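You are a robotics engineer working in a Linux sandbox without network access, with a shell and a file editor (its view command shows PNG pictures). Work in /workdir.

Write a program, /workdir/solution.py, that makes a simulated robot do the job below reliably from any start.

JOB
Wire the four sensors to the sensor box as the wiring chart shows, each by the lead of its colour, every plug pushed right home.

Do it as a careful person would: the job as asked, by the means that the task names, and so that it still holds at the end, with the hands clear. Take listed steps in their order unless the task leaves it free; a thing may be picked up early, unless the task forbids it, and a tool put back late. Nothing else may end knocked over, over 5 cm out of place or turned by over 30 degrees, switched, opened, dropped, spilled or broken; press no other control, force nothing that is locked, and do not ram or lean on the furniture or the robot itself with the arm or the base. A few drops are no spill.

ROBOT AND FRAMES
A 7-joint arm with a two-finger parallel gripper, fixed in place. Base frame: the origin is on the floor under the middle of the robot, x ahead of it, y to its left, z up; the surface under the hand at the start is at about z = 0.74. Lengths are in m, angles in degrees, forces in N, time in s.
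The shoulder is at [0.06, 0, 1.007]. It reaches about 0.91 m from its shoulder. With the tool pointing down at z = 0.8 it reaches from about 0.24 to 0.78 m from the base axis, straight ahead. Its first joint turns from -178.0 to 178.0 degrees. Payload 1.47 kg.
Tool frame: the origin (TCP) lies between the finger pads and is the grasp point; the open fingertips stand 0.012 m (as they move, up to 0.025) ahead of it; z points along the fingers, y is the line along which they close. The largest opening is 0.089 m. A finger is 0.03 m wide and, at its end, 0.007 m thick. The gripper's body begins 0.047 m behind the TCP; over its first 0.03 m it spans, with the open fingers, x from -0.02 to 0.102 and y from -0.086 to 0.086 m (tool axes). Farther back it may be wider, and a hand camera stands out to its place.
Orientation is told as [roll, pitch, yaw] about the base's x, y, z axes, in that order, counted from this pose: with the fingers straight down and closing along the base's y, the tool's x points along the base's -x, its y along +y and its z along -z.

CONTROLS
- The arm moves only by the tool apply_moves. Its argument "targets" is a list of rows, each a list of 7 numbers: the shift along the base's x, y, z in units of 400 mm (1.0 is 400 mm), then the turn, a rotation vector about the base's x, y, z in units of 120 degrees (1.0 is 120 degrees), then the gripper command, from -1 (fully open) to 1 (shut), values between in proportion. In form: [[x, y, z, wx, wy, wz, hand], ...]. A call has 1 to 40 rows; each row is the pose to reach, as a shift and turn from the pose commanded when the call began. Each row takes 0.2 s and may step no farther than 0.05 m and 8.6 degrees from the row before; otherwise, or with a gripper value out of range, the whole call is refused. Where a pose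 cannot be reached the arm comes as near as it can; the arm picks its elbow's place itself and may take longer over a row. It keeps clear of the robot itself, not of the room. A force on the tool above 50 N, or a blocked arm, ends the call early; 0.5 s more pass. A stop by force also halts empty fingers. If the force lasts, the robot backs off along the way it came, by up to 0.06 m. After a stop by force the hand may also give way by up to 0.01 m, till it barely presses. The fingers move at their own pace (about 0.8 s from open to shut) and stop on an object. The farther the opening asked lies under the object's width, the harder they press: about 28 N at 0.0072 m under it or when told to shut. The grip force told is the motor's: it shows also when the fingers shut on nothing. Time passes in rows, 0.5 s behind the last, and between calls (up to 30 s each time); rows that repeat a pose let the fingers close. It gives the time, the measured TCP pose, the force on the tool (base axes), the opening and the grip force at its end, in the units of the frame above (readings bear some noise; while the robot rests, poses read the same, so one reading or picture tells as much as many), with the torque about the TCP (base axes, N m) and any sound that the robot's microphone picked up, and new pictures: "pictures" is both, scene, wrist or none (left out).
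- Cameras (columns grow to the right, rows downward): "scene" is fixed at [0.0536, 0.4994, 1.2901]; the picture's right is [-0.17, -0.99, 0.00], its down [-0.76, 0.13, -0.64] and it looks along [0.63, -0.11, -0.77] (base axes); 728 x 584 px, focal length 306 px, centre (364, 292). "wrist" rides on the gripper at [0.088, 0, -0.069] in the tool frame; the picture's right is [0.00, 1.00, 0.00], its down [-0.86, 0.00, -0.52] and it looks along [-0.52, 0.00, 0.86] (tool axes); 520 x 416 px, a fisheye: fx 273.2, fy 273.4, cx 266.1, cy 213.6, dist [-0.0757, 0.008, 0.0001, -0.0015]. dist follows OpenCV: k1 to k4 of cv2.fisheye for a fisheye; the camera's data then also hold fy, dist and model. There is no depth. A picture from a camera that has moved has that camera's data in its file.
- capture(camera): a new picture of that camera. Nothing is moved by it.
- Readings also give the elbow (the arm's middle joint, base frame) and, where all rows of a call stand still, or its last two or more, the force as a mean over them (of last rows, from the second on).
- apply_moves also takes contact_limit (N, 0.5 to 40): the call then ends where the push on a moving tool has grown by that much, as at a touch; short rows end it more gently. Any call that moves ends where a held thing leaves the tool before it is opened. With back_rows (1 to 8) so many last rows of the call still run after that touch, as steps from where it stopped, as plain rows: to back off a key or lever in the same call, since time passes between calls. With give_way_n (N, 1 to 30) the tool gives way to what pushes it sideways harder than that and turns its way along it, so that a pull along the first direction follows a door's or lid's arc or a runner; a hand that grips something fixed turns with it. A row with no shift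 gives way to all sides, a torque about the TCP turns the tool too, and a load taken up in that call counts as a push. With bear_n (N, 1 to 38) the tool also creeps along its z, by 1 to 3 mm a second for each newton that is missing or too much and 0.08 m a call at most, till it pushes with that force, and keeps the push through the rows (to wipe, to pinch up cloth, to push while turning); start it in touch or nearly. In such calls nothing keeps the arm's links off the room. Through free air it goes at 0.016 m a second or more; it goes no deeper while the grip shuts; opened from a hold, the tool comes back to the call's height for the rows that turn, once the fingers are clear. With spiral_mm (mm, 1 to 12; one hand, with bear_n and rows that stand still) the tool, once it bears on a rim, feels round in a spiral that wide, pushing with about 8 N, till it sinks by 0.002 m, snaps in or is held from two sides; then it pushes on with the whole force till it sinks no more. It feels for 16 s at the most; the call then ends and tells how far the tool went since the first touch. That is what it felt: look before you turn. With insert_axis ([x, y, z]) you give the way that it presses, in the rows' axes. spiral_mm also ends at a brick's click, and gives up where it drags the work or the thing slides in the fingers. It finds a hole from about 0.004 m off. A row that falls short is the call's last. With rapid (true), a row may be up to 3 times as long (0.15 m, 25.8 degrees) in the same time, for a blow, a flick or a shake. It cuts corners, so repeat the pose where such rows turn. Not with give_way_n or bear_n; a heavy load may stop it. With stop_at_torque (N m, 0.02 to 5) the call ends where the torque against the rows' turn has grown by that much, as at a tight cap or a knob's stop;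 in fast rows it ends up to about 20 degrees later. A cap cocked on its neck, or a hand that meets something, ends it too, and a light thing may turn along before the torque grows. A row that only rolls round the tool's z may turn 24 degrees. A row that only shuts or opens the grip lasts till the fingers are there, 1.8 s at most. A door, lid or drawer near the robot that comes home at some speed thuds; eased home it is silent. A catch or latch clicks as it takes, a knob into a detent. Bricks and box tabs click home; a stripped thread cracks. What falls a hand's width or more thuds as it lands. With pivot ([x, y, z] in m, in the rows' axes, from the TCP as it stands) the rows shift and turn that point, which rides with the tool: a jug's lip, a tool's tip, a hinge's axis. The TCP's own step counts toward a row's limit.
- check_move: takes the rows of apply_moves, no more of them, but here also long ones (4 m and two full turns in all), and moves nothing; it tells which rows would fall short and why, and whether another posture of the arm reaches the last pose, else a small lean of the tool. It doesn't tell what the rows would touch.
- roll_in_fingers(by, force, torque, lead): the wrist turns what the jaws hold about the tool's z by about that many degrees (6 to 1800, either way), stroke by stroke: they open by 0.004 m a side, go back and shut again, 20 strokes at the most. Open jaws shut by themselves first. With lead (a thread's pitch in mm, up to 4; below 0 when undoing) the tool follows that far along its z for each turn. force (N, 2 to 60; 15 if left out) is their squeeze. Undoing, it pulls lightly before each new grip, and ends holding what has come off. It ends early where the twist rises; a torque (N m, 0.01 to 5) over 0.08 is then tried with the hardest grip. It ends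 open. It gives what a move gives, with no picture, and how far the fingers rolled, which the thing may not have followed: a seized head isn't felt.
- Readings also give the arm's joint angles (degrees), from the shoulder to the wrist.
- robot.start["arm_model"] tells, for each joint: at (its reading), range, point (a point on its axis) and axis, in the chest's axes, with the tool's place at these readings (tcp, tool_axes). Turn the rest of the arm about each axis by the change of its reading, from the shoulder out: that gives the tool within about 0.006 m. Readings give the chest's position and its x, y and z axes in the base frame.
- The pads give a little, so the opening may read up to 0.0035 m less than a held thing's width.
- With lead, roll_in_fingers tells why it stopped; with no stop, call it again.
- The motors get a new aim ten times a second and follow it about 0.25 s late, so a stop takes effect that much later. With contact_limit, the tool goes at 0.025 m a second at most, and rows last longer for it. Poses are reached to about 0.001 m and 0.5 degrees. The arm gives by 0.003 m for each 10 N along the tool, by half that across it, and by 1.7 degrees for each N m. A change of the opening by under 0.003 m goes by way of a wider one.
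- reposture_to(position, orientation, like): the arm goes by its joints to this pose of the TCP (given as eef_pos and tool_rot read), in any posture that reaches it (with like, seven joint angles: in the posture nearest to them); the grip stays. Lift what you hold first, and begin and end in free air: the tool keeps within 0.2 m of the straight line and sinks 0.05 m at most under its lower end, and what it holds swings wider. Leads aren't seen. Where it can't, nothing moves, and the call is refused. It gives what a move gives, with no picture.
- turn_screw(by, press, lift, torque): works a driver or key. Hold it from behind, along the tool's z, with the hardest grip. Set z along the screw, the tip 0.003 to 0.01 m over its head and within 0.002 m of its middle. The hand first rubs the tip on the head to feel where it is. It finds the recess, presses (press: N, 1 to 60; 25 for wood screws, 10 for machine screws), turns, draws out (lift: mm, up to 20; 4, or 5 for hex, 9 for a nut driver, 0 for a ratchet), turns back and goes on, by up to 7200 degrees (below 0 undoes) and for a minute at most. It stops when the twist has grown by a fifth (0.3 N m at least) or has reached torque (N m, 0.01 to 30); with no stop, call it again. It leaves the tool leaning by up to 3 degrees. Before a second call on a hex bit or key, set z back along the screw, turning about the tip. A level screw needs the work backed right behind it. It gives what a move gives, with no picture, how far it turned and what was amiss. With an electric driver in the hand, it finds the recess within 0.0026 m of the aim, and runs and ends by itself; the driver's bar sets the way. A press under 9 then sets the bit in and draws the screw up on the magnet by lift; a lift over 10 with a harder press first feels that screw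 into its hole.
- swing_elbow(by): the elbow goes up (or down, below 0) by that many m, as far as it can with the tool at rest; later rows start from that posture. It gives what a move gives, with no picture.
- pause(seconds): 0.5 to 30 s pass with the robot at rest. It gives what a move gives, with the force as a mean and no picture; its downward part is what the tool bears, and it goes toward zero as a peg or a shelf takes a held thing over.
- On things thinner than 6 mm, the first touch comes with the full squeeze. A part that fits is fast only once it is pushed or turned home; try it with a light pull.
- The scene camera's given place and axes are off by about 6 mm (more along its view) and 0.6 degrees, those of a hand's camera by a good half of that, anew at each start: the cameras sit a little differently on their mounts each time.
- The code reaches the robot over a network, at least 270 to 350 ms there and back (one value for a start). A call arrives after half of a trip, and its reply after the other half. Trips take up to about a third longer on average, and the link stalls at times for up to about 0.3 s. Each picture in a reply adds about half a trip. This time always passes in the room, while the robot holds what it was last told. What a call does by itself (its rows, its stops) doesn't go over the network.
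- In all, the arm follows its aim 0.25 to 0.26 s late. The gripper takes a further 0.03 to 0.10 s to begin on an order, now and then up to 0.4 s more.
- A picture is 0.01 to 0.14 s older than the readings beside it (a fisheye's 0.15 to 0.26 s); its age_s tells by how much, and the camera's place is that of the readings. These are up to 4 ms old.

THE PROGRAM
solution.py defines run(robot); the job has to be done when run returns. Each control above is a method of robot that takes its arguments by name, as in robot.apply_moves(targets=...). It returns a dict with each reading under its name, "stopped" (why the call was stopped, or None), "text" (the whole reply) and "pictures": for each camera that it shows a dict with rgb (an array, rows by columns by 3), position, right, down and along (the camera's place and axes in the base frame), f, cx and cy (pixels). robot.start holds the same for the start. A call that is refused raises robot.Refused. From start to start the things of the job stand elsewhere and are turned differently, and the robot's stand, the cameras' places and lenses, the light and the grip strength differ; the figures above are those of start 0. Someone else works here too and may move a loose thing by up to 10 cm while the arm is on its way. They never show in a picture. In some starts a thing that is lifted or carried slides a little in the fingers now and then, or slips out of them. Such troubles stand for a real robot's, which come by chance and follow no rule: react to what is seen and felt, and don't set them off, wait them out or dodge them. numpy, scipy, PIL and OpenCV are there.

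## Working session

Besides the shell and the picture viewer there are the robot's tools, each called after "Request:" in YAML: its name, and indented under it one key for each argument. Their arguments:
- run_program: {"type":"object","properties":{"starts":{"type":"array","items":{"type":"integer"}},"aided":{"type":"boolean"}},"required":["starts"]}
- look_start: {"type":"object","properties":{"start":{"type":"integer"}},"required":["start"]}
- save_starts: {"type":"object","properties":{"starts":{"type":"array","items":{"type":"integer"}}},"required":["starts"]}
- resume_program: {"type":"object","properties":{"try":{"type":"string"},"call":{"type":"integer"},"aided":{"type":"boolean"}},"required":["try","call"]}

Start 0 reads:
time_s: 0.0
eef_pos: [0.4124, 0.2859, 1.0455]
tool_rot: [0.0, 0.0, 0.0]
ft_force: [0.1, 0.4, -0.1]
torque: [-0.01, -0.01, -0.02]
gripper_width: 0.0888
finger_force: 0.1
joint angles: [39.1, -5.0, 0.0, 109.6, 0.0, 75.4, -141.0]
elbow: [0.0828, 0.016, 1.3066]
chest position: [-0.0001, 0.0002, 1.0069]
chest axes: [[1.0, 0.0, 0.0], [0.0, 1.0, 0.0], [0.0, 0.0, 1.0]]
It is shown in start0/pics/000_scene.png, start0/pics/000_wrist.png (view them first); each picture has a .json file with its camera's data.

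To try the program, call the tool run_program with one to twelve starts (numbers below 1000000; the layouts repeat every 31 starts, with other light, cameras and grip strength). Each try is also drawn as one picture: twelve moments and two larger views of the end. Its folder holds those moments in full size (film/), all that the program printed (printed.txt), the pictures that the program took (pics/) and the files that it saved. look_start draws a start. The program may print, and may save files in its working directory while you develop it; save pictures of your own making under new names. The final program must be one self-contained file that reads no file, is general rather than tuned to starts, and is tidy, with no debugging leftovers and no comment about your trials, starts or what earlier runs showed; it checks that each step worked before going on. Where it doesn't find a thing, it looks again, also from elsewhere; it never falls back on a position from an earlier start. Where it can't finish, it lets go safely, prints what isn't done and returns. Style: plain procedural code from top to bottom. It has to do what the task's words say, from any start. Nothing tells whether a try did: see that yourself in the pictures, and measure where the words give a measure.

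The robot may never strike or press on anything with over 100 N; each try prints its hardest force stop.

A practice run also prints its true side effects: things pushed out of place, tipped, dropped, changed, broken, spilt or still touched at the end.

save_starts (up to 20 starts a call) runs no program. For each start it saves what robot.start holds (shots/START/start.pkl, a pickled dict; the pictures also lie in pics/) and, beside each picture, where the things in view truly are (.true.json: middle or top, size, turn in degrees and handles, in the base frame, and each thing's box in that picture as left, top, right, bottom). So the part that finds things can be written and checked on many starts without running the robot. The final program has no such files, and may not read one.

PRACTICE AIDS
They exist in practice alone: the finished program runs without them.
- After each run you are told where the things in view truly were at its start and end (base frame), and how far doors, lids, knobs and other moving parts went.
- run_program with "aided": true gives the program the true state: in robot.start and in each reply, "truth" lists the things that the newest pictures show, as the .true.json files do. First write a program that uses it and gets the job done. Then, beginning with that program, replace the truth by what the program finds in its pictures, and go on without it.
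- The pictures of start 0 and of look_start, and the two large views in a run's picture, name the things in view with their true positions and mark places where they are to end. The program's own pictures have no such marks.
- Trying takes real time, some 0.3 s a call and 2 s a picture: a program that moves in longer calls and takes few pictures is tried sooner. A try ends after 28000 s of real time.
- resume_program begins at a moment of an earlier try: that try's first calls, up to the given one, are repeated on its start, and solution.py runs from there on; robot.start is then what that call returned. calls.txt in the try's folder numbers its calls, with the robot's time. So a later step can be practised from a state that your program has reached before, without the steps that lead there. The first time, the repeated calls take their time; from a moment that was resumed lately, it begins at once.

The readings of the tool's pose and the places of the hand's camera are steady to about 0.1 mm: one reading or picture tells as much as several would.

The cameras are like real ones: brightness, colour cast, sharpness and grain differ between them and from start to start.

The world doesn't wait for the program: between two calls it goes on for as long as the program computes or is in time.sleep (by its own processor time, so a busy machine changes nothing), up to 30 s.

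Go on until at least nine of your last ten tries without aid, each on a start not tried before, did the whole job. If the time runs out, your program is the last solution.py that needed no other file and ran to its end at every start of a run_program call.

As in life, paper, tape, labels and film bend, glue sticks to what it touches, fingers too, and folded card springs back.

```bash
cd /workdir; ls -laR . | head -50; cat start0/pics/*.json; nproc; free -g
```

```text
.:
total 16
drwxr-xr-x  4 agent agent 4096 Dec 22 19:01 .
drwxr-xr-x 22 root  root  4096 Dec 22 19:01 ..
drwxr-xr-x  2 agent agent 4096 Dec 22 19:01 pics
drwxr-xr-x  3 agent agent 4096 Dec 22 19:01 start0

./pics:
total 8
drwxr-xr-x 2 agent agent 4096 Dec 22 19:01 .
drwxr-xr-x 4 agent agent 4096 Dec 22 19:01 ..

./start0:
total 12
drwxr-xr-x 3 agent agent 4096 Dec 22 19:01 .
drwxr-xr-x 4 agent agent 4096 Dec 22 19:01 ..
drwxr-xr-x 2 agent agent 4096 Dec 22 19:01 pics

./start0/pics:
total 932
drwxr-xr-x 2 agent agent   4096 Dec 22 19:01 .
drwxr-xr-x 3 agent agent   4096 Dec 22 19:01 ..
-rw-r--r-- 1 agent agent    194 Jan  1  1970 000_scene.json
-rw-r--r-- 1 agent agent 615654 Jan  1  1970 000_scene.png
-rw-r--r-- 1 agent agent    272 Jan  1  1970 000_wrist.json
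-rw-r--r-- 1 agent agent 319056 Jan  1  1970 000_wrist.png
{"position": [0.0536, 0.4994, 1.2901], "right": [-0.165, -0.9863, 0.0], "down": [-0.7595, 0.127, -0.638], "along": [0.6293, -0.1053, -0.77], "f": 306.1, "cx": 364.0, "cy": 292.0, "age_s": 0.038}{"position": [0.3258, 0.2871, 1.1137], "right": [0.001, 1.0, -0.0009], "down": [0.8553, -0.0004, 0.5182], "along": [0.5182, -0.0013, -0.8553], "f": 273.2, "cx": 266.1, "cy": 213.6, "fy": 273.4, "dist": [-0.0757, 0.008, 0.0001, -0.0015], "model": "fisheye", "age_s": 0.208}2
               total        used        free      shared  buff/cache   available
Mem:               3           0           3           0           0           3
Swap:              0           0           0
```

View /workdir/start0/pics/000_scene.png

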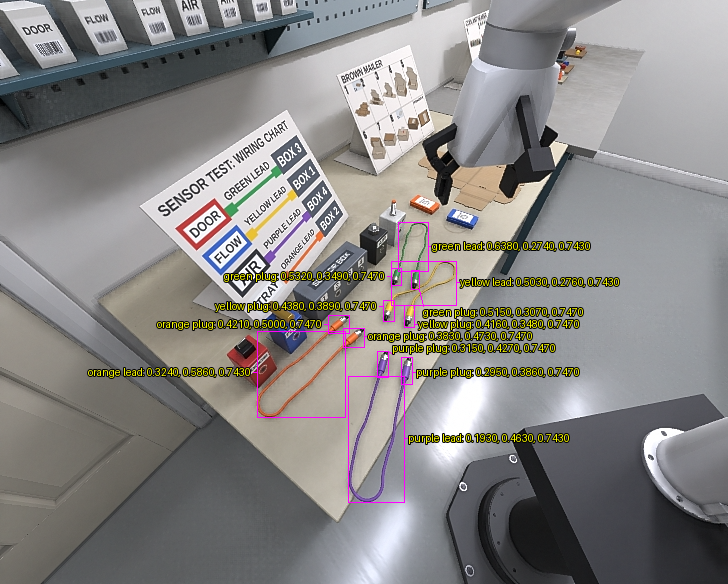

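View /workdir/start0/pics/000_wrist.png

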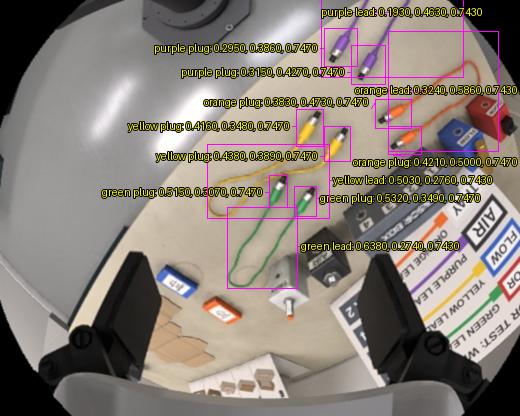

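Request:
save_starts:
  starts: [0,1,2,3,4,5,6,7,8,9,10,11,12,13,14,15,16,17,18,19]

```text
shots/0: start.pkl, pics/000_scene.true.json, pics/000_wrist.true.json
shots/1: start.pkl, pics/000_scene.true.json, pics/000_wrist.true.json
shots/2: start.pkl, pics/000_scene.true.json, pics/000_wrist.true.json
shots/3: start.pkl, pics/000_scene.true.json, pics/000_wrist.true.json
shots/4: start.pkl, pics/000_scene.true.json, pics/000_wrist.true.json
shots/5: start.pkl, pics/000_scene.true.json, pics/000_wrist.true.json
shots/6: start.pkl, pics/000_scene.true.json, pics/000_wrist.true.json
shots/7: start.pkl, pics/000_scene.true.json, pics/000_wrist.true.json
shots/8: start.pkl, pics/000_scene.true.json, pics/000_wrist.true.json
shots/9: start.pkl, pics/000_scene.true.json, pics/000_wrist.true.json
shots/10: start.pkl, pics/000_scene.true.json, pics/000_wrist.true.json
shots/11: start.pkl, pics/000_scene.true.json, pics/000_wrist.true.json
shots/12: start.pkl, pics/000_scene.true.json, pics/000_wrist.true.json
shots/13: start.pkl, pics/000_scene.true.json, pics/000_wrist.true.json
shots/14: start.pkl, pics/000_scene.true.json, pics/000_wrist.true.json
shots/15: start.pkl, pics/000_scene.true.json, pics/000_wrist.true.json
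shots/16: start.pkl, pics/000_scene.true.json, pics/000_wrist.true.json
shots/17: start.pkl, pics/000_scene.true.json, pics/000_wrist.true.json
shots/18: start.pkl, pics/000_scene.true.json, pics/000_wrist.true.json
shots/19: start.pkl, pics/000_scene.true.json, pics/000_wrist.true.json
```

```bash
cd /workdir; ls -R shots | head -30; ls pics | head; python3 -c "import sys,cv2,scipy,numpy,PIL;print(sys.version,cv2.__version__,scipy.__version__,numpy.__version__,PIL.__version__)"; pip list 2>/dev/null; which gcc g++ cc; fc-list | head
```

```text
shots:
0
1
10
11
12
13
14
15
16
17
18
19
2
3
4
5
6
7
8
9

shots/0:
pics
start.pkl

shots/0/pics:
000_scene.json
000_scene.png
000_scene.true.json
3.13.15 (main, Aug  5 2026, 12:25:43) [GCC 15.3.0] 4.12.0 1.16.1 2.3.5 12.3.0which: no gcc in (/usr/local/sbin:/usr/local/bin:/usr/sbin:/usr/bin:/sbin:/bin)
which: no g++ in (/usr/local/sbin:/usr/local/bin:/usr/sbin:/usr/bin:/sbin:/bin)
which: no cc in (/usr/local/sbin:/usr/local/bin:/usr/sbin:/usr/bin:/sbin:/bin)
bash: fc-list: command not found
```

```bash
cd /workdir; cat shots/0/pics/000_scene.true.json; echo; cat shots/0/pics/000_wrist.true.json; echo; python3 -c "
import pickle
d=pickle.load(open('shots/0/start.pkl','rb'))
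for k,v in d.items():
    if k=='pictures':
        for c,p in v.items(): print(c,{a:(b if a!='rgb' else b.shape) for a,b in p.items()})
    else: print(k,v)
"
```

```text
{"time_s": 0.0, "things": [{"name": "green lead", "centre": [0.638, 0.274, 0.743], "corners": [[0.538, 0.297, 0.747], [0.714, 0.222, 0.742], [0.723, 0.25, 0.742], [0.555, 0.338, 0.747]], "top_z": 0.747, "box": [398, 222, 428, 271]}, {"name": "green plug", "centre": [0.515, 0.307, 0.747], "size": [0.015, 0.015, 0.054], "yaw": -114.0, "tilt": 90, "foot_top_z": [0.74, 0.755], "box": [411, 270, 419, 289]}, {"name": "green plug", "centre": [0.532, 0.349, 0.747], "size": [0.015, 0.015, 0.054], "yaw": 65.0, "tilt": 90, "foot_top_z": [0.74, 0.755], "box": [391, 268, 401, 285]}, {"name": "yellow lead", "centre": [0.503, 0.276, 0.743], "corners": [[0.54, 0.199, 0.742], [0.563, 0.217, 0.742], [0.46, 0.377, 0.747], [0.438, 0.336, 0.747]], "top_z": 0.747, "box": [391, 261, 456, 305]}, {"name": "yellow plug", "centre": [0.416, 0.348, 0.747], "size": [0.015, 0.015, 0.054], "yaw": -121.0, "tilt": 90, "foot_top_z": [0.74, 0.755], "box": [404, 305, 414, 327]}, {"name": "yellow plug", "centre": [0.438, 0.389, 0.747], "size": [0.015, 0.015, 0.054], "yaw": 63.0, "tilt": 90, "foot_top_z": [0.74, 0.755], "box": [383, 300, 394, 321]}, {"name": "purple lead", "centre": [0.193, 0.463, 0.743], "corners": [[0.11, 0.479, 0.738], [0.273, 0.397, 0.747], [0.293, 0.438, 0.747], [0.126, 0.515, 0.743]], "top_z": 0.747, "box": [348, 376, 404, 502]}, {"name": "purple plug", "centre": [0.295, 0.386, 0.747], "size": [0.015, 0.015, 0.054], "yaw": -116.0, "tilt": 90, "foot_top_z": [0.739, 0.756], "box": [401, 357, 412, 384]}, {"name": "purple plug", "centre": [0.315, 0.427, 0.747], "size": [0.015, 0.015, 0.054], "yaw": -116.0, "tilt": 90, "foot_top_z":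 [0.739, 0.756], "box": [377, 351, 388, 377]}, {"name": "orange lead", "centre": [0.324, 0.586, 0.743], "corners": [[0.368, 0.493, 0.747], [0.406, 0.52, 0.747], [0.286, 0.66, 0.742], [0.255, 0.636, 0.742]], "top_z": 0.747, "box": [257, 331, 345, 417]}, {"name": "orange plug", "centre": [0.383, 0.473, 0.747], "size": [0.015, 0.015, 0.054], "yaw": -152.0, "tilt": 90, "foot_top_z": [0.74, 0.755], "box": [343, 328, 364, 347]}, {"name": "orange plug", "centre": [0.421, 0.5, 0.747], "size": [0.015, 0.015, 0.054], "yaw": -145.0, "tilt": 90, "foot_top_z": [0.74, 0.755], "box": [328, 315, 349, 333]}]}
{"time_s": 0.0, "things": [{"name": "green lead", "centre": [0.638, 0.274, 0.743], "corners": [[0.538, 0.297, 0.747], [0.714, 0.222, 0.742], [0.723, 0.25, 0.742], [0.555, 0.338, 0.747]], "top_z": 0.747, "box": [227, 207, 297, 288]}, {"name": "green plug", "centre": [0.515, 0.307, 0.747], "size": [0.015, 0.015, 0.054], "yaw": -114.0, "tilt": 90, "foot_top_z": [0.74, 0.755], "box": [269, 175, 287, 207]}, {"name": "green plug", "centre": [0.532, 0.349, 0.747], "size": [0.015, 0.015, 0.054], "yaw": 65.0, "tilt": 90, "foot_top_z": [0.74, 0.755], "box": [294, 186, 316, 216]}, {"name": "yellow lead", "centre": [0.503, 0.276, 0.743], "corners": [[0.54, 0.199, 0.742], [0.563, 0.217, 0.742], [0.46, 0.377, 0.747], [0.438, 0.336, 0.747]], "top_z": 0.747, "box": [207, 144, 329, 218]}, {"name": "yellow plug", "centre": [0.416, 0.348, 0.747], "size": [0.015, 0.015, 0.054], "yaw": -121.0, "tilt": 90, "foot_top_z": [0.74, 0.755], "box": [296, 109, 323, 146]}, {"name": "yellow plug", "centre": [0.438, 0.389, 0.747], "size": [0.015, 0.015, 0.054], "yaw": 63.0, "tilt": 90, "foot_top_z": [0.74, 0.755], "box": [324, 126, 350, 161]}, {"name": "purple lead", "centre": [0.193, 0.463, 0.743], "corners": [[0.11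, 0.479, 0.738], [0.273, 0.397, 0.747], [0.293, 0.438, 0.747], [0.126, 0.515, 0.743]], "top_z": 0.747, "box": [321, -57, 463, 77]}, {"name": "purple plug", "centre": [0.295, 0.386, 0.747], "size": [0.015, 0.015, 0.054], "yaw": -116.0, "tilt": 90, "foot_top_z": [0.739, 0.756], "box": [324, 28, 357, 66]}, {"name": "purple plug", "centre": [0.315, 0.427, 0.747], "size": [0.015, 0.015, 0.054], "yaw": -116.0, "tilt": 90, "foot_top_z": [0.739, 0.756], "box": [351, 45, 385, 84]}, {"name": "orange lead", "centre": [0.324, 0.586, 0.743], "corners": [[0.368, 0.493, 0.747], [0.406, 0.52, 0.747], [0.286, 0.66, 0.742], [0.255, 0.636, 0.742]], "top_z": 0.747, "box": [388, 31, 498, 151]}, {"name": "orange plug", "centre": [0.383, 0.473, 0.747], "size": [0.015, 0.015, 0.054], "yaw": -152.0, "tilt": 90, "foot_top_z": [0.74, 0.755], "box": [375, 99, 411, 128]}, {"name": "orange plug", "centre": [0.421, 0.5, 0.747], "size": [0.015, 0.015, 0.054], "yaw": -145.0, "tilt": 90, "foot_top_z": [0.74, 0.755], "box": [388, 126, 421, 154]}]}
stopped None
text time_s: 0.0
eef_pos: [0.4124, 0.2859, 1.0455]
tool_rot: [0.0, 0.0, 0.0]
ft_force: [0.1, 0.4, -0.1]
torque: [-0.01, -0.01, -0.02]
gripper_width: 0.0888
finger_force: 0.1
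joint angles: [39.1, -5.0, 0.0, 109.6, 0.0, 75.4, -141.0]
elbow: [0.0828, 0.016, 1.3066]
chest position: [-0.0001, 0.0002, 1.0069]
chest axes: [[1.0, 0.0, 0.0], [0.0, 1.0, 0.0], [0.0, 0.0, 1.0]]
time_s 0.0
eef_pos [0.4124, 0.2859, 1.0455]
tool_rot [0.0, 0.0, 0.0]
ft_force [0.1, 0.4, -0.1]
torque [-0.01, -0.01, -0.02]
gripper_width 0.0888
finger_force 0.1
joint angles [39.1, -5.0, 0.0, 109.6, 0.0, 75.4, -141.0]
elbow [0.0828, 0.016, 1.3066]
chest position [-0.0001, 0.0002, 1.0069]
chest axes [[1.0, 0.0, 0.0], [0.0, 1.0, 0.0], [0.0, 0.0, 1.0]]
scene {'position': array([0.0536, 0.4994, 1.2901]), 'right': array([-0.165 , -0.9863,  0.    ]), 'down': array([-0.7595,  0.127 , -0.638 ]), 'along': array([ 0.6293, -0.1053, -0.77  ]), 'f': 306.1, 'cx': 364.0, 'cy': 292.0, 'age_s': 0.038, 'rgb': (584, 728, 3)}
wrist {'position': array([0.3258, 0.2871, 1.1137]), 'right': array([ 1.e-03,  1.e+00, -9.e-04]), 'down': array([ 8.553e-01, -4.000e-04,  5.182e-01]), 'along': array([ 0.5182, -0.0013, -0.8553]), 'f': 273.2, 'cx': 266.1, 'cy': 213.6, 'fy': 273.4, 'dist': array([-0.0757,  0.008 ,  0.0001, -0.0015]), 'model': 'fisheye', 'age_s': 0.208, 'rgb': (416, 520, 3)}
arm_model {'at': [39.06, -5.01, -0.01, 109.59, -0.01, 75.41, -140.95], 'range': [[-175.0, 175.0], [-116.0, 118.0], [-175.0, 175.0], [-3.0, 181.0], [-175.0, 175.0], [-95.0, 178.0], [-175.0, 175.0]], 'point': [[0.06, 0.0, 0.0], [0.06, 0.0, 0.0], [0.0401, -0.0161, 0.2919], [0.0807, 0.0168, 0.2965], [0.3533, 0.2379, 0.2852], [0.3533, 0.2379, 0.2852], [0.4124, 0.2858, 0.1882]], 'axis': [[0.0, 0.0, 1.0], [-0.6301, 0.7765, 0.0], [-0.0678, -0.055, 0.9962], [-0.63, 0.7766, 0.0], [0.7516, 0.6097, -0.2518], [-0.63, 0.7766, -0.0001], [0.0001, 0.0, -1.0]], 'slides': [False, False, False, False, False, False, False], 'tcp': [0.4124, 0.2858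, 0.0384], 'tool_axes': [[-1.0, 0.0, -0.0001], [0.0, 1.0, 0.0], [0.0001, 0.0, -1.0]]}
```

```bash
cd /workdir; mkdir -p v; python3 -c "
import cv2,numpy as np
for j in range(5):
    ims=[cv2.imread(f'shots/{i}/pics/000_scene.png') for i in range(4*j,4*j+4)]
    cv2.imwrite(f'v/scene_{j}.png',np.vstack([np.hstack(ims[:2]),np.hstack(ims[2:])]))
im=cv2.imread('shots/0/pics/000_scene.png')
cv2.imwrite('v/z0.png',cv2.resize(im[100:440,130:480],None,fx=4,fy=4,interpolation=cv2.INTER_CUBIC))
"
```

```text
(no output)
```

View /workdir/v/z0.png

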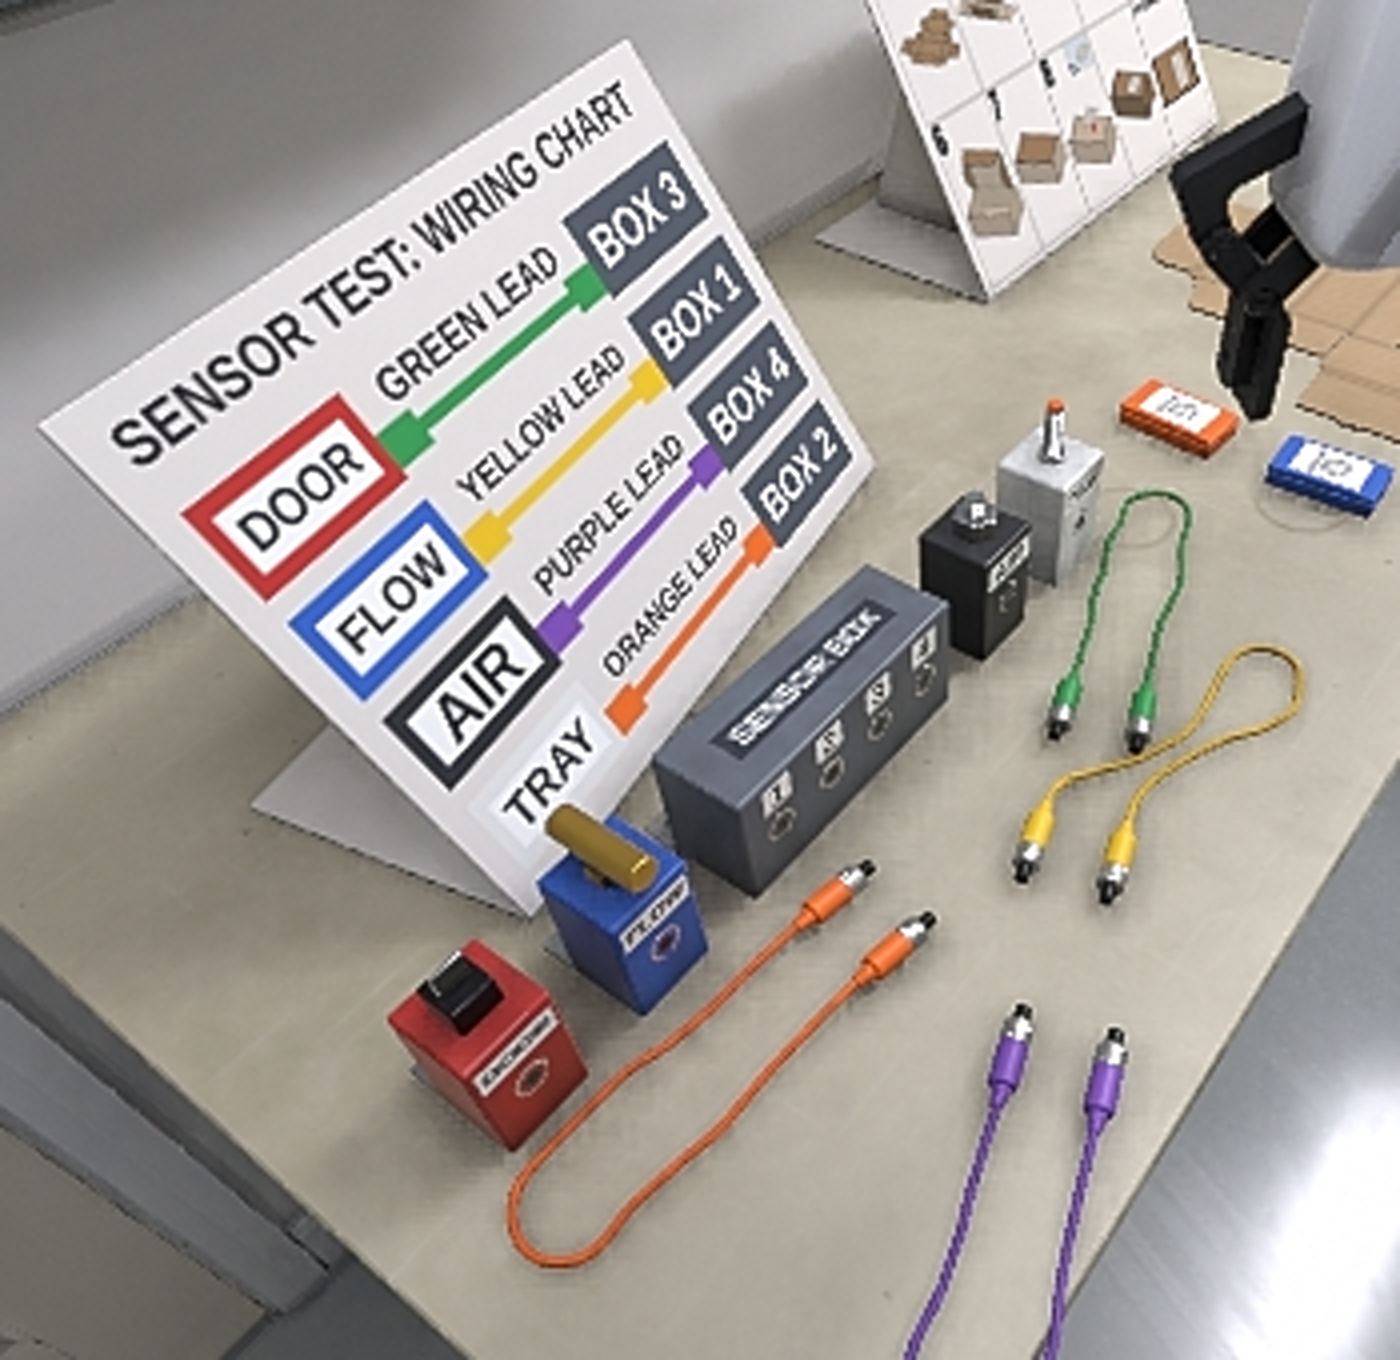

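View /workdir/v/scene_0.png

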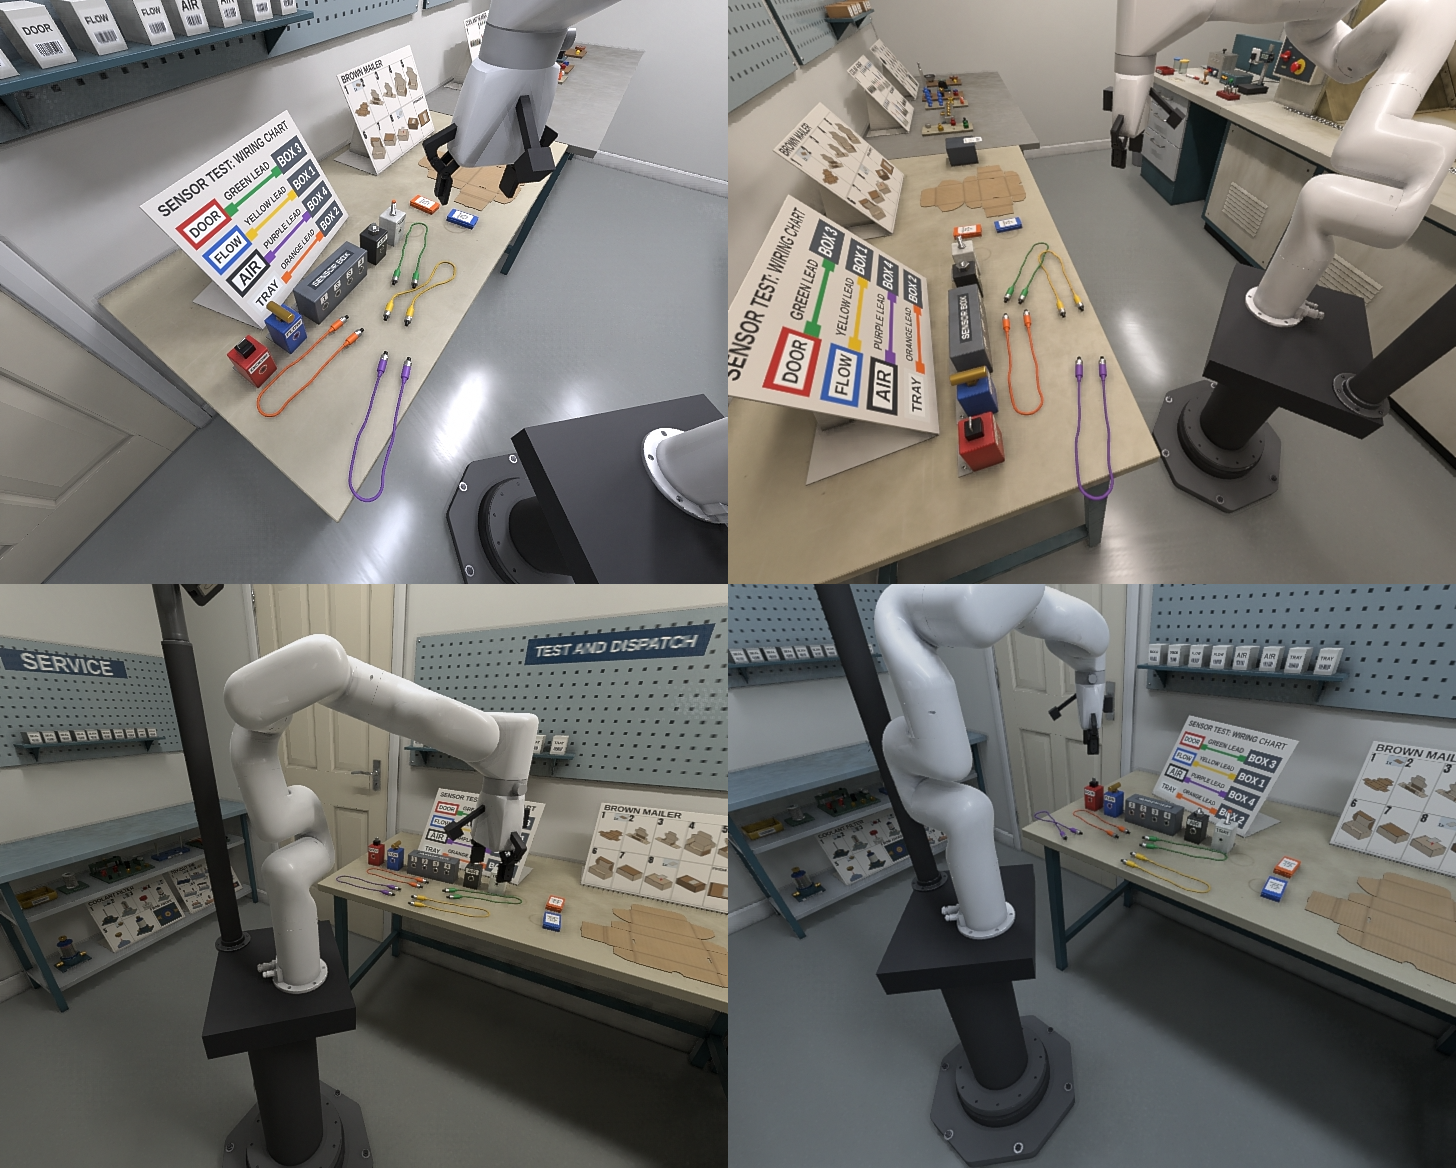

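View /workdir/v/scene_1.png

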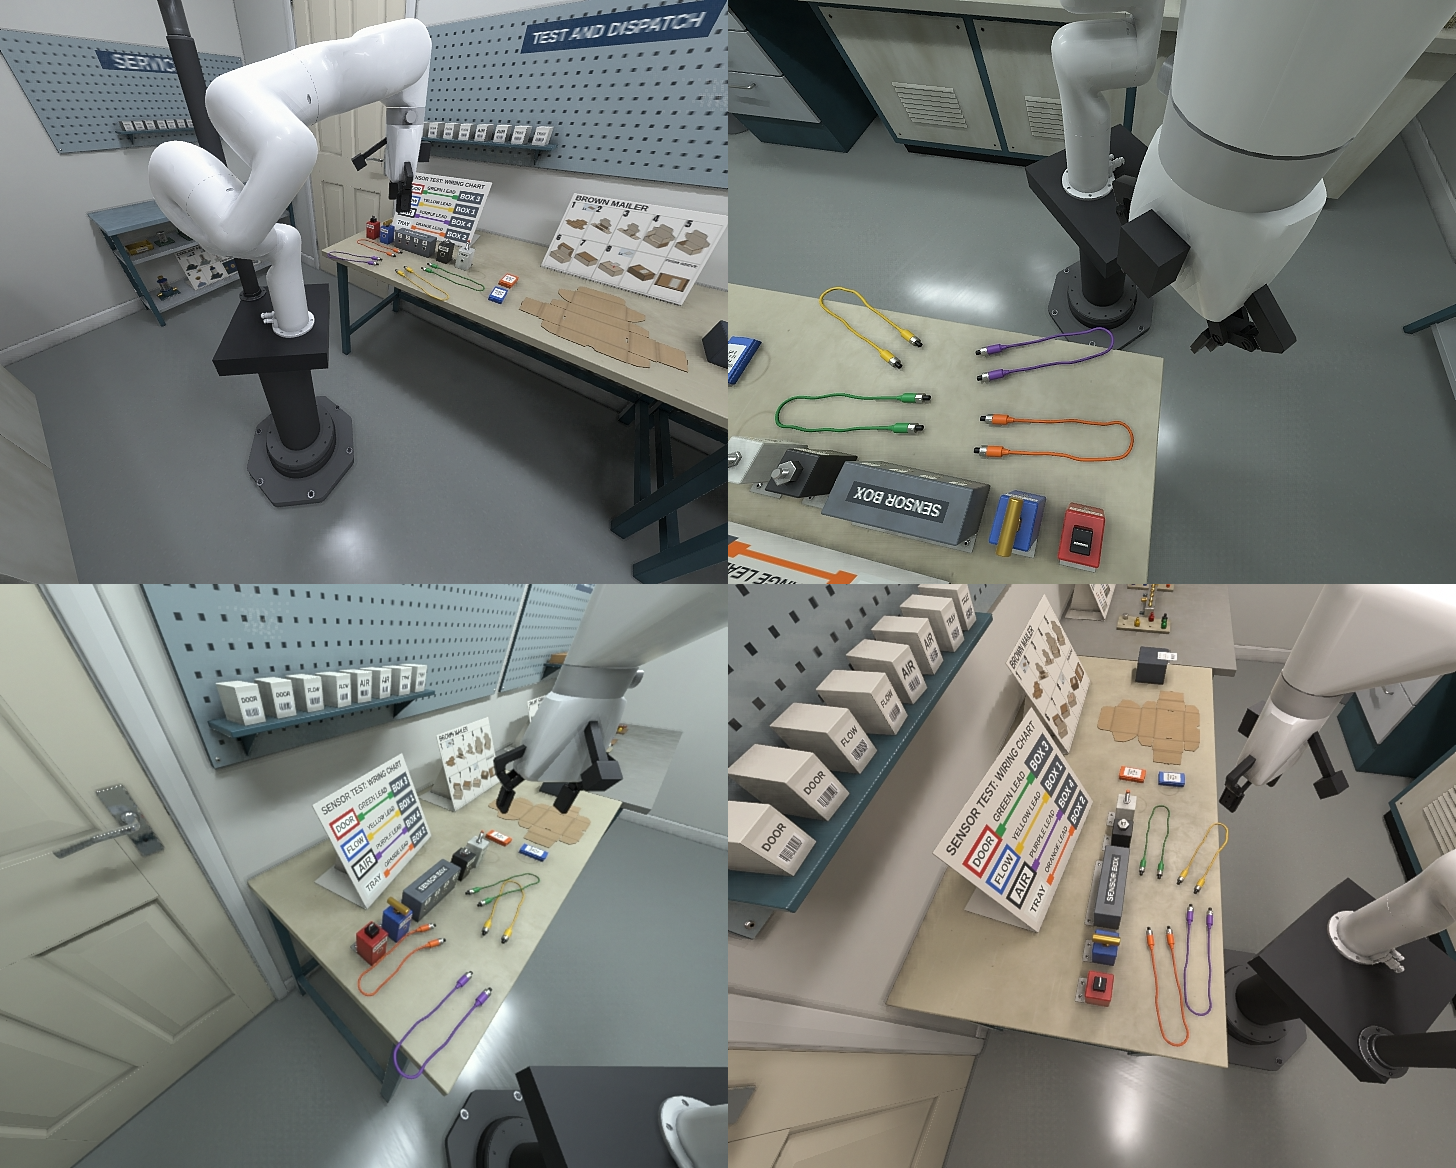

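View /workdir/v/scene_2.png

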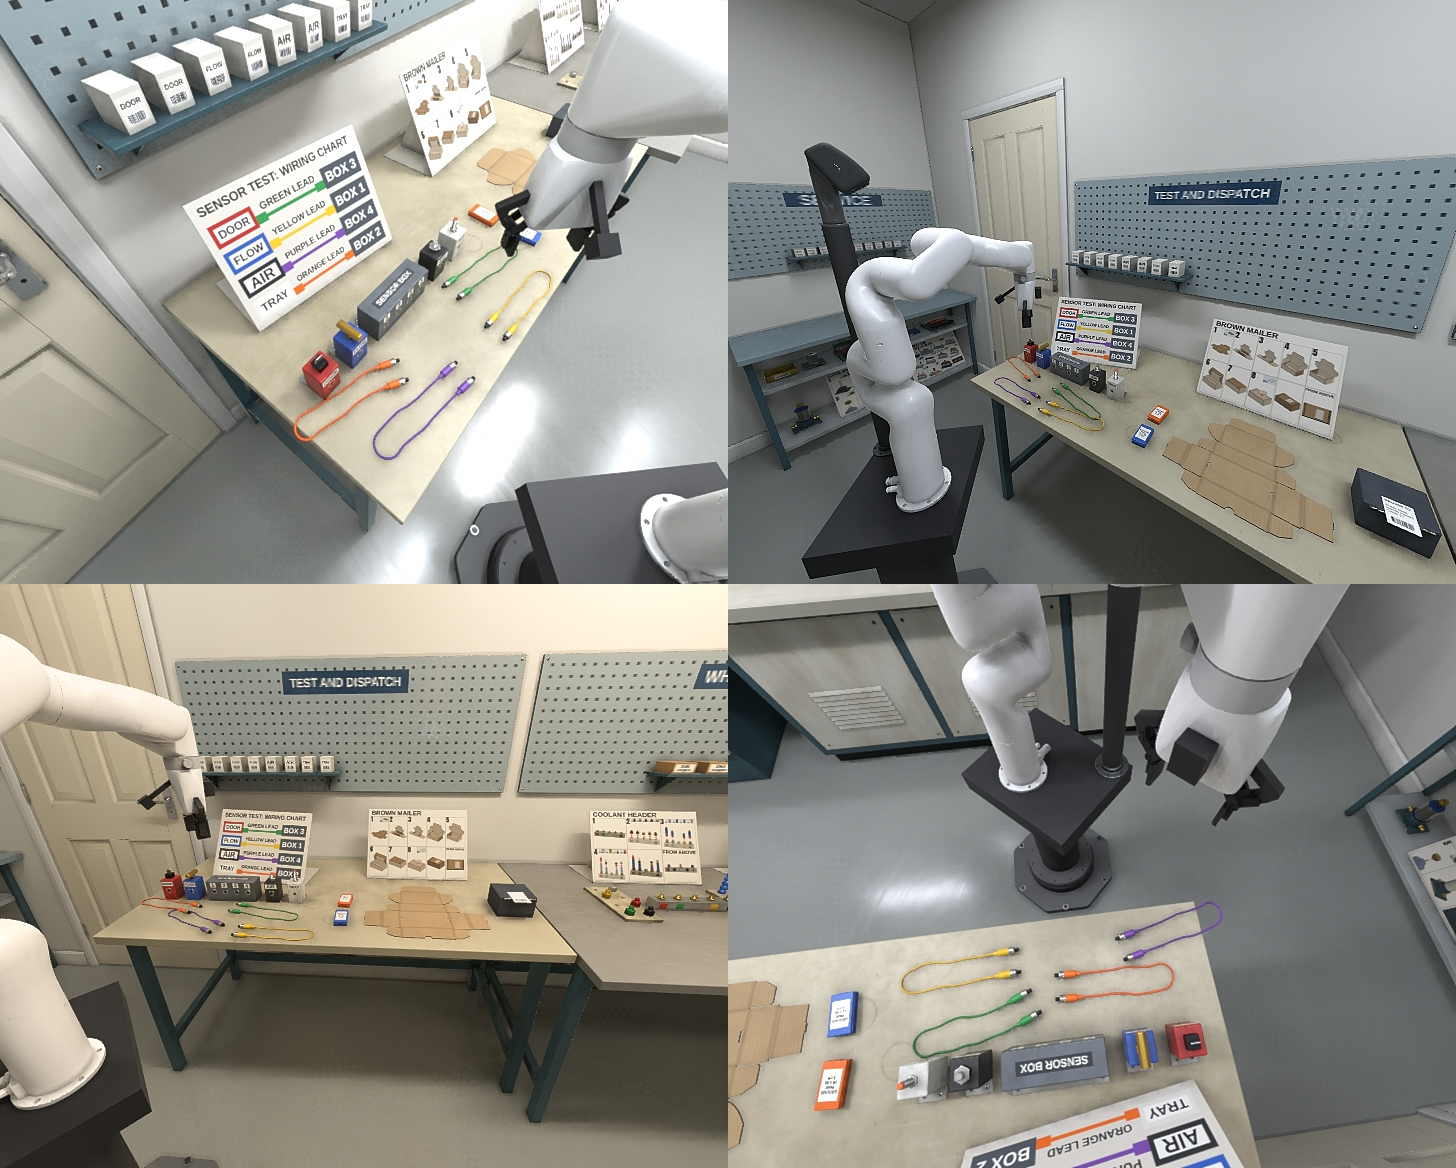

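```bash
cd /workdir; python3 -c "
import cv2,numpy as np,pickle,json
for j in range(2):
    ims=[cv2.resize(cv2.imread(f'shots/{i}/pics/000_wrist.png'),(520,416)) for i in range(9*j,9*j+9)]
    cv2.imwrite(f'v/wrist_{j}.png',np.vstack([np.hstack(ims[:3]),np.hstack(ims[3:6]),np.hstack(ims[6:])]))
for i in range(20):
    d=pickle.load(open(f'shots/{i}/start.pkl','rb'))
    w=d['pictures']['wrist'];s=d['pictures']['scene']
    print(i,d['eef_pos'],d['tool_rot'],d['joint angles'],d['chest position'],w['rgb'].shape,w['f'],w['cx'],w['cy'],(w['position']-d['eef_pos']).round(4),s['position'],s['f'],s['rgb'].shape)
"
```

```text
0 [0.4124, 0.2859, 1.0455] [0.0, 0.0, 0.0] [39.1, -5.0, 0.0, 109.6, 0.0, 75.4, -141.0] [-0.0001, 0.0002, 1.0069] (416, 520, 3) 273.2 266.1 213.6 [-0.0866  0.0012  0.0682] [0.0536 0.4994 1.2901] 306.1 (584, 728, 3)
1 [0.4614, -0.0195, 1.0186] [0.0, 0.0, 0.0] [80.1, -44.6, -61.9, 120.9, -38.4, 85.3, -149.4] [-0.0001, 0.0001, 1.0069] (416, 520, 3) 273.2 266.1 213.6 [-0.0879  0.0007  0.069 ] [0.2219 0.6463 1.2904] 319.2 (584, 728, 3)
2 [0.4545, -0.0878, 1.0127] [0.0, 0.0, 0.0] [-40.5, -15.7, 25.1, 124.0, 7.0, 70.4, 161.4] [-0.0, -0.0001, 1.0069] (416, 520, 3) 273.2 266.1 213.6 [-0.0883 -0.0004  0.069 ] [ 0.0513 -0.6448  1.2921] 349.0 (584, 728, 3)
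3 [0.3458, 0.3638, 1.0147] [0.0, 0.0, 0.0] [50.5, -2.8, 1.3, 112.3, 0.1, 70.6, -128.2] [-0.0001, -0.0002, 1.0071] (416, 520, 3) 273.2 266.1 213.6 [-0.0878  0.0013  0.0687] [ 0.2206 -0.6453  1.2912] 363.7 (584, 728, 3)
4 [0.3556, -0.0174, 1.1104] [0.0, 0.0, 0.0] [73.9, -57.9, -39.5, 120.9, -34.2, 106.8, -140.8] [-0.0001, -0.0001, 1.0069] (416, 520, 3) 273.2 266.1 213.6 [-0.0855 -0.0015  0.0691] [ 0.2204 -0.6452  1.2913] 272.0 (584, 728, 3)
5 [0.2585, 0.4273, 1.0403] [0.0, 0.0, 0.0] [64.5, -1.6, 0.6, 106.7, 0.0, 74.9, -114.9] [0.0001, -0.0, 1.007] (416, 520, 3) 273.2 266.1 213.6 [-0.0871  0.0015  0.069 ] [0.3984 0.4978 1.2894] 318.4 (584, 728, 3)
6 [0.4533, 0.222, 1.0802] [0.0, 0.0, 0.0] [29.6, -5.3, -0.1, 104.2, 0.0, 81.1, -150.5] [0.0001, -0.0, 1.0069] (416, 520, 3) 273.2 266.1 213.6 [-0.0902 -0.0004  0.0677] [0.0543 0.5001 1.2906] 259.3 (584, 728, 3)
7 [0.3813, 0.2016, 1.0637] [0.0, 0.0, 0.0] [59.2, -21.3, -22.4, 120.4, -8.1, 79.5, -140.3] [0.0001, -0.0001, 1.0068] (416, 520, 3) 273.2 266.1 213.6 [-0.0882 -0.0008  0.069 ] [0.2224 0.6483 1.4495] 320.0 (584, 728, 3)
8 [0.4101, 0.2149, 1.0756] [0.0, 0.0, 0.0] [53.8, -14.2, -19.4, 113.0, -4.7, 80.4, -144.2] [0.0, -0.0, 1.0071] (416, 520, 3) 273.2 266.1 213.6 [-0.0882  0.0001  0.0691] [0.0536 0.4997 1.4499] 378.4 (584, 728, 3)
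9 [0.3227, 0.3742, 1.0517] [0.0, 0.0, 0.0] [53.9, -4.4, 0.9, 107.9, 0.1, 76.5, -125.1] [0.0001, 0.0, 1.007] (416, 520, 3) 273.2 266.1 213.6 [-0.0859 -0.0015  0.0688] [ 0.4008 -0.6445  1.4529] 289.7 (584, 728, 3)
10 [0.4185, 0.2364, 1.0738] [0.0, 0.0, 0.0] [45.1, -9.8, -10.5, 109.8, -1.8, 79.9, -145.0] [-0.0001, 0.0, 1.0069] (416, 520, 3) 273.2 266.1 213.6 [-0.0855 -0.0015  0.0691] [ 0.2235 -0.646   1.2923] 311.4 (584, 728, 3)
11 [0.1329, 0.4376, 1.108] [0.0, 0.0, 0.0] [80.2, -6.3, 0.3, 100.7, 0.0, 85.6, -99.5] [-0.0001, 0.0001, 1.0068] (416, 520, 3) 273.2 266.1 213.6 [-0.0872  0.002   0.069 ] [0.3983 0.4987 1.4491] 327.8 (584, 728, 3)
12 [0.3778, 0.1031, 1.065] [0.0, 0.0, 0.0] [69.0, -37.9, -36.6, 126.3, -21.5, 86.0, -139.8] [0.0, -0.0001, 1.007] (416, 520, 3) 273.2 266.1 213.6 [-0.0852 -0.0012  0.069 ] [0.2197 0.4975 1.4493] 309.9 (584, 728, 3)
13 [0.1691, 0.366, 1.0144] [0.0, 0.0, 0.0] [69.8, -18.4, 3.1, 127.8, 1.1, 70.6, -107.5] [0.0, 0.0, 1.0071] (416, 520, 3) 273.2 266.1 213.6 [-0.0855 -0.0005  0.0687] [ 0.3996 -0.6456  1.2908] 296.1 (584, 728, 3)
14 [0.3325, 0.1277, 1.1202] [0.0, 0.0, 0.0] [61.5, -37.3, -23.3, 121.1, -13.9, 93.8, -138.4] [-0.0001, -0.0, 1.0071] (416, 520, 3) 273.2 266.1 213.6 [-0.088  -0.0012  0.0686] [0.2199 0.4974 1.4494] 288.9 (584, 728, 3)
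15 [0.0359, 0.3747, 1.0189] [0.0, 0.0, 0.0] [92.9, -19.8, 0.7, 128.2, 0.2, 71.6, -86.5] [-0.0001, 0.0001, 1.0071] (416, 520, 3) 273.2 266.1 213.6 [-0.0869  0.0017  0.0689] [ 0.2214 -0.4945  1.2936] 350.1 (584, 728, 3)
16 [0.2114, 0.4333, 1.0907] [0.0, 0.0, 0.0] [68.9, -3.7, 1.8, 100.8, 0.1, 82.9, -109.4] [0.0, 0.0001, 1.0069] (416, 520, 3) 273.2 266.1 213.6 [-0.0877 -0.0018  0.0689] [ 0.2206 -0.6443  1.2934] 336.5 (584, 728, 3)
17 [0.2612, 0.3959, 1.0882] [0.0, 0.0, 0.0] [62.1, -6.6, 0.9, 104.3, 0.1, 82.3, -117.0] [-0.0001, 0.0, 1.007] (416, 520, 3) 273.2 266.1 213.6 [-0.0856  0.0009  0.069 ] [ 0.3998 -0.495   1.2916] 363.7 (584, 728, 3)
18 [0.1802, 0.3664, 1.0502] [0.0, 0.0, 0.0] [72.8, -18.2, -0.8, 121.7, -0.3, 76.5, -107.9] [0.0, 0.0001, 1.0071] (416, 520, 3) 273.2 266.1 213.6 [-0.0855  0.0012  0.0691] [0.399  0.499  1.4489] 306.9 (584, 728, 3)
19 [0.3882, 0.0517, 1.0501] [0.0, 0.0, 0.0] [76.6, -48.6, -45.5, 127.8, -32.4, 90.6, -137.7] [0.0001, 0.0002, 1.0069] (416, 520, 3) 273.2 266.1 213.6 [-0.0854  0.0003  0.069 ] [0.0526 0.6472 1.2901] 262.6 (584, 728, 3)
```

View /workdir/v/wrist_0.png

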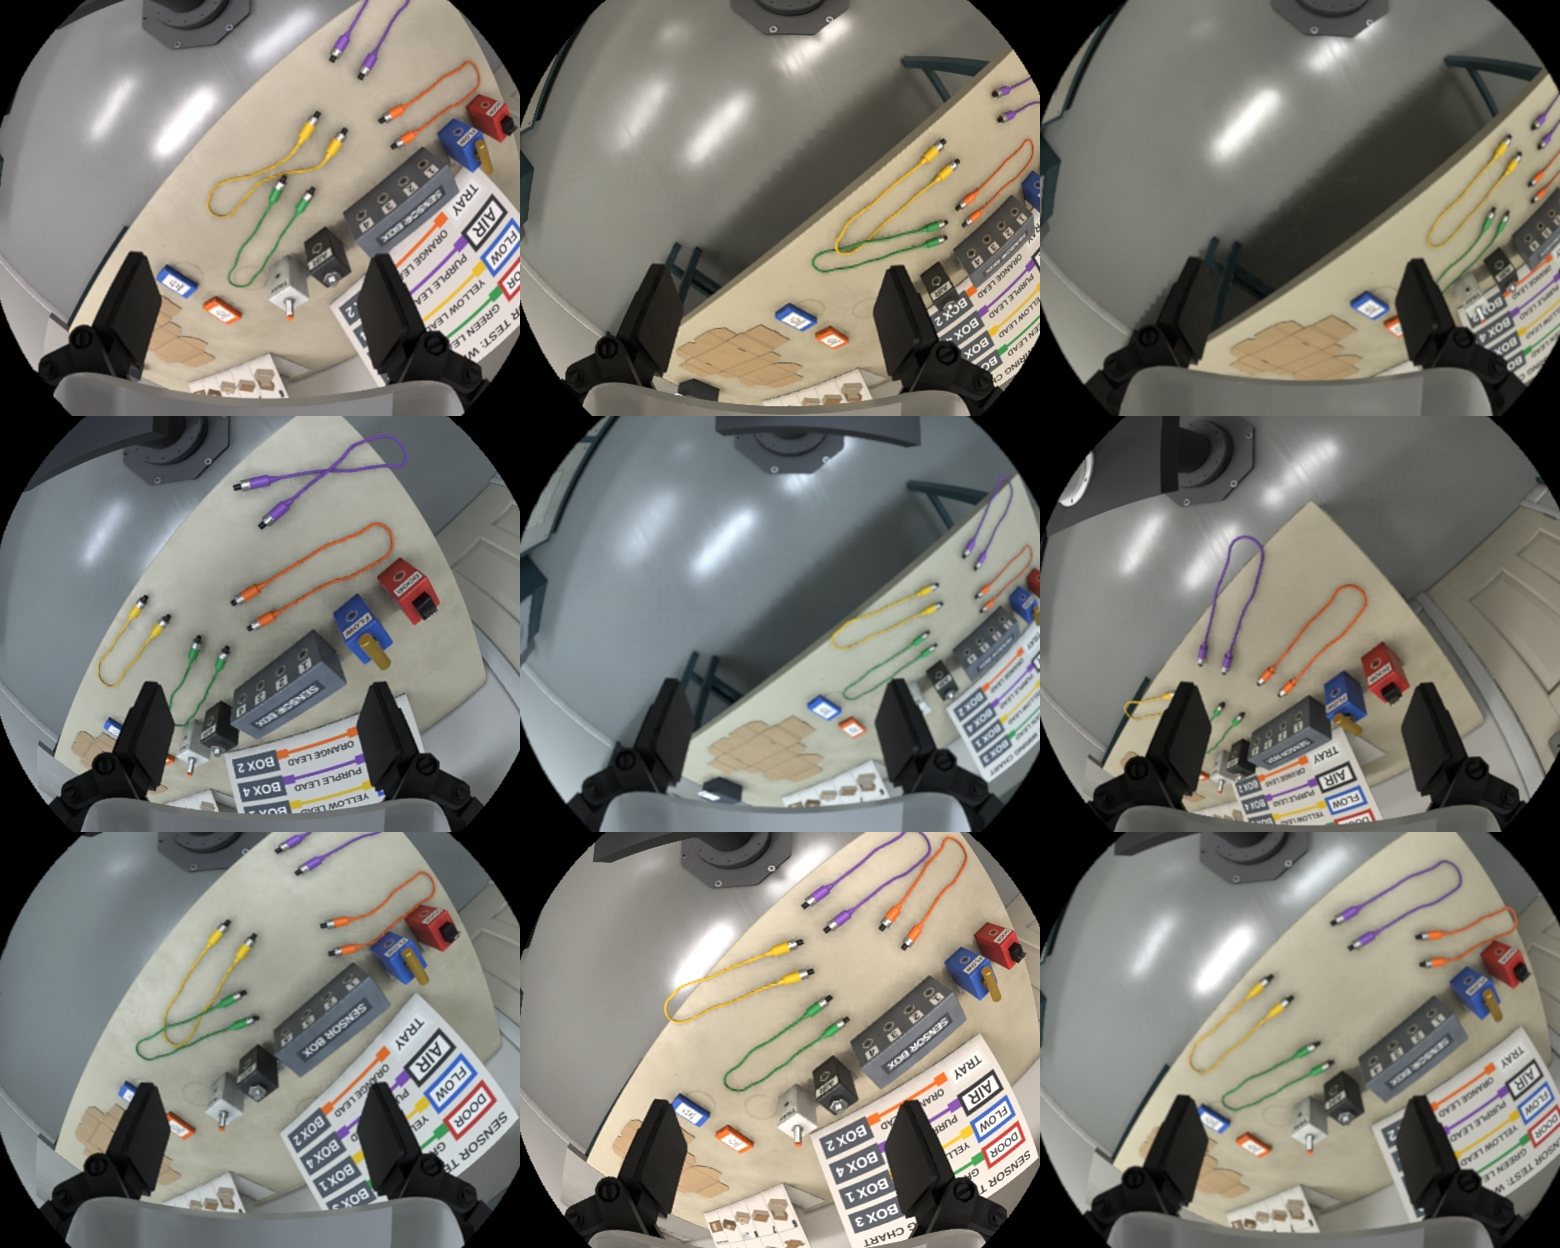

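Request:
save_starts:
  starts: [20,21,22,23,24,25,26,27,28,29,30,31,32,33]

```text
shots/20: start.pkl, pics/000_scene.true.json, pics/000_wrist.true.json
shots/21: start.pkl, pics/000_scene.true.json, pics/000_wrist.true.json
shots/22: start.pkl, pics/000_scene.true.json, pics/000_wrist.true.json
shots/23: start.pkl, pics/000_scene.true.json, pics/000_wrist.true.json
shots/24: start.pkl, pics/000_scene.true.json, pics/000_wrist.true.json
shots/25: start.pkl, pics/000_scene.true.json, pics/000_wrist.true.json
shots/26: start.pkl, pics/000_scene.true.json, pics/000_wrist.true.json
shots/27: start.pkl, pics/000_scene.true.json, pics/000_wrist.true.json
shots/28: start.pkl, pics/000_scene.true.json, pics/000_wrist.true.json
shots/29: start.pkl, pics/000_scene.true.json, pics/000_wrist.true.json
shots/30: start.pkl, pics/000_scene.true.json, pics/000_wrist.true.json
shots/31: start.pkl, pics/000_scene.true.json, pics/000_wrist.true.json
shots/32: start.pkl, pics/000_scene.true.json, pics/000_wrist.true.json
shots/33: start.pkl, pics/000_scene.true.json, pics/000_wrist.true.json
```

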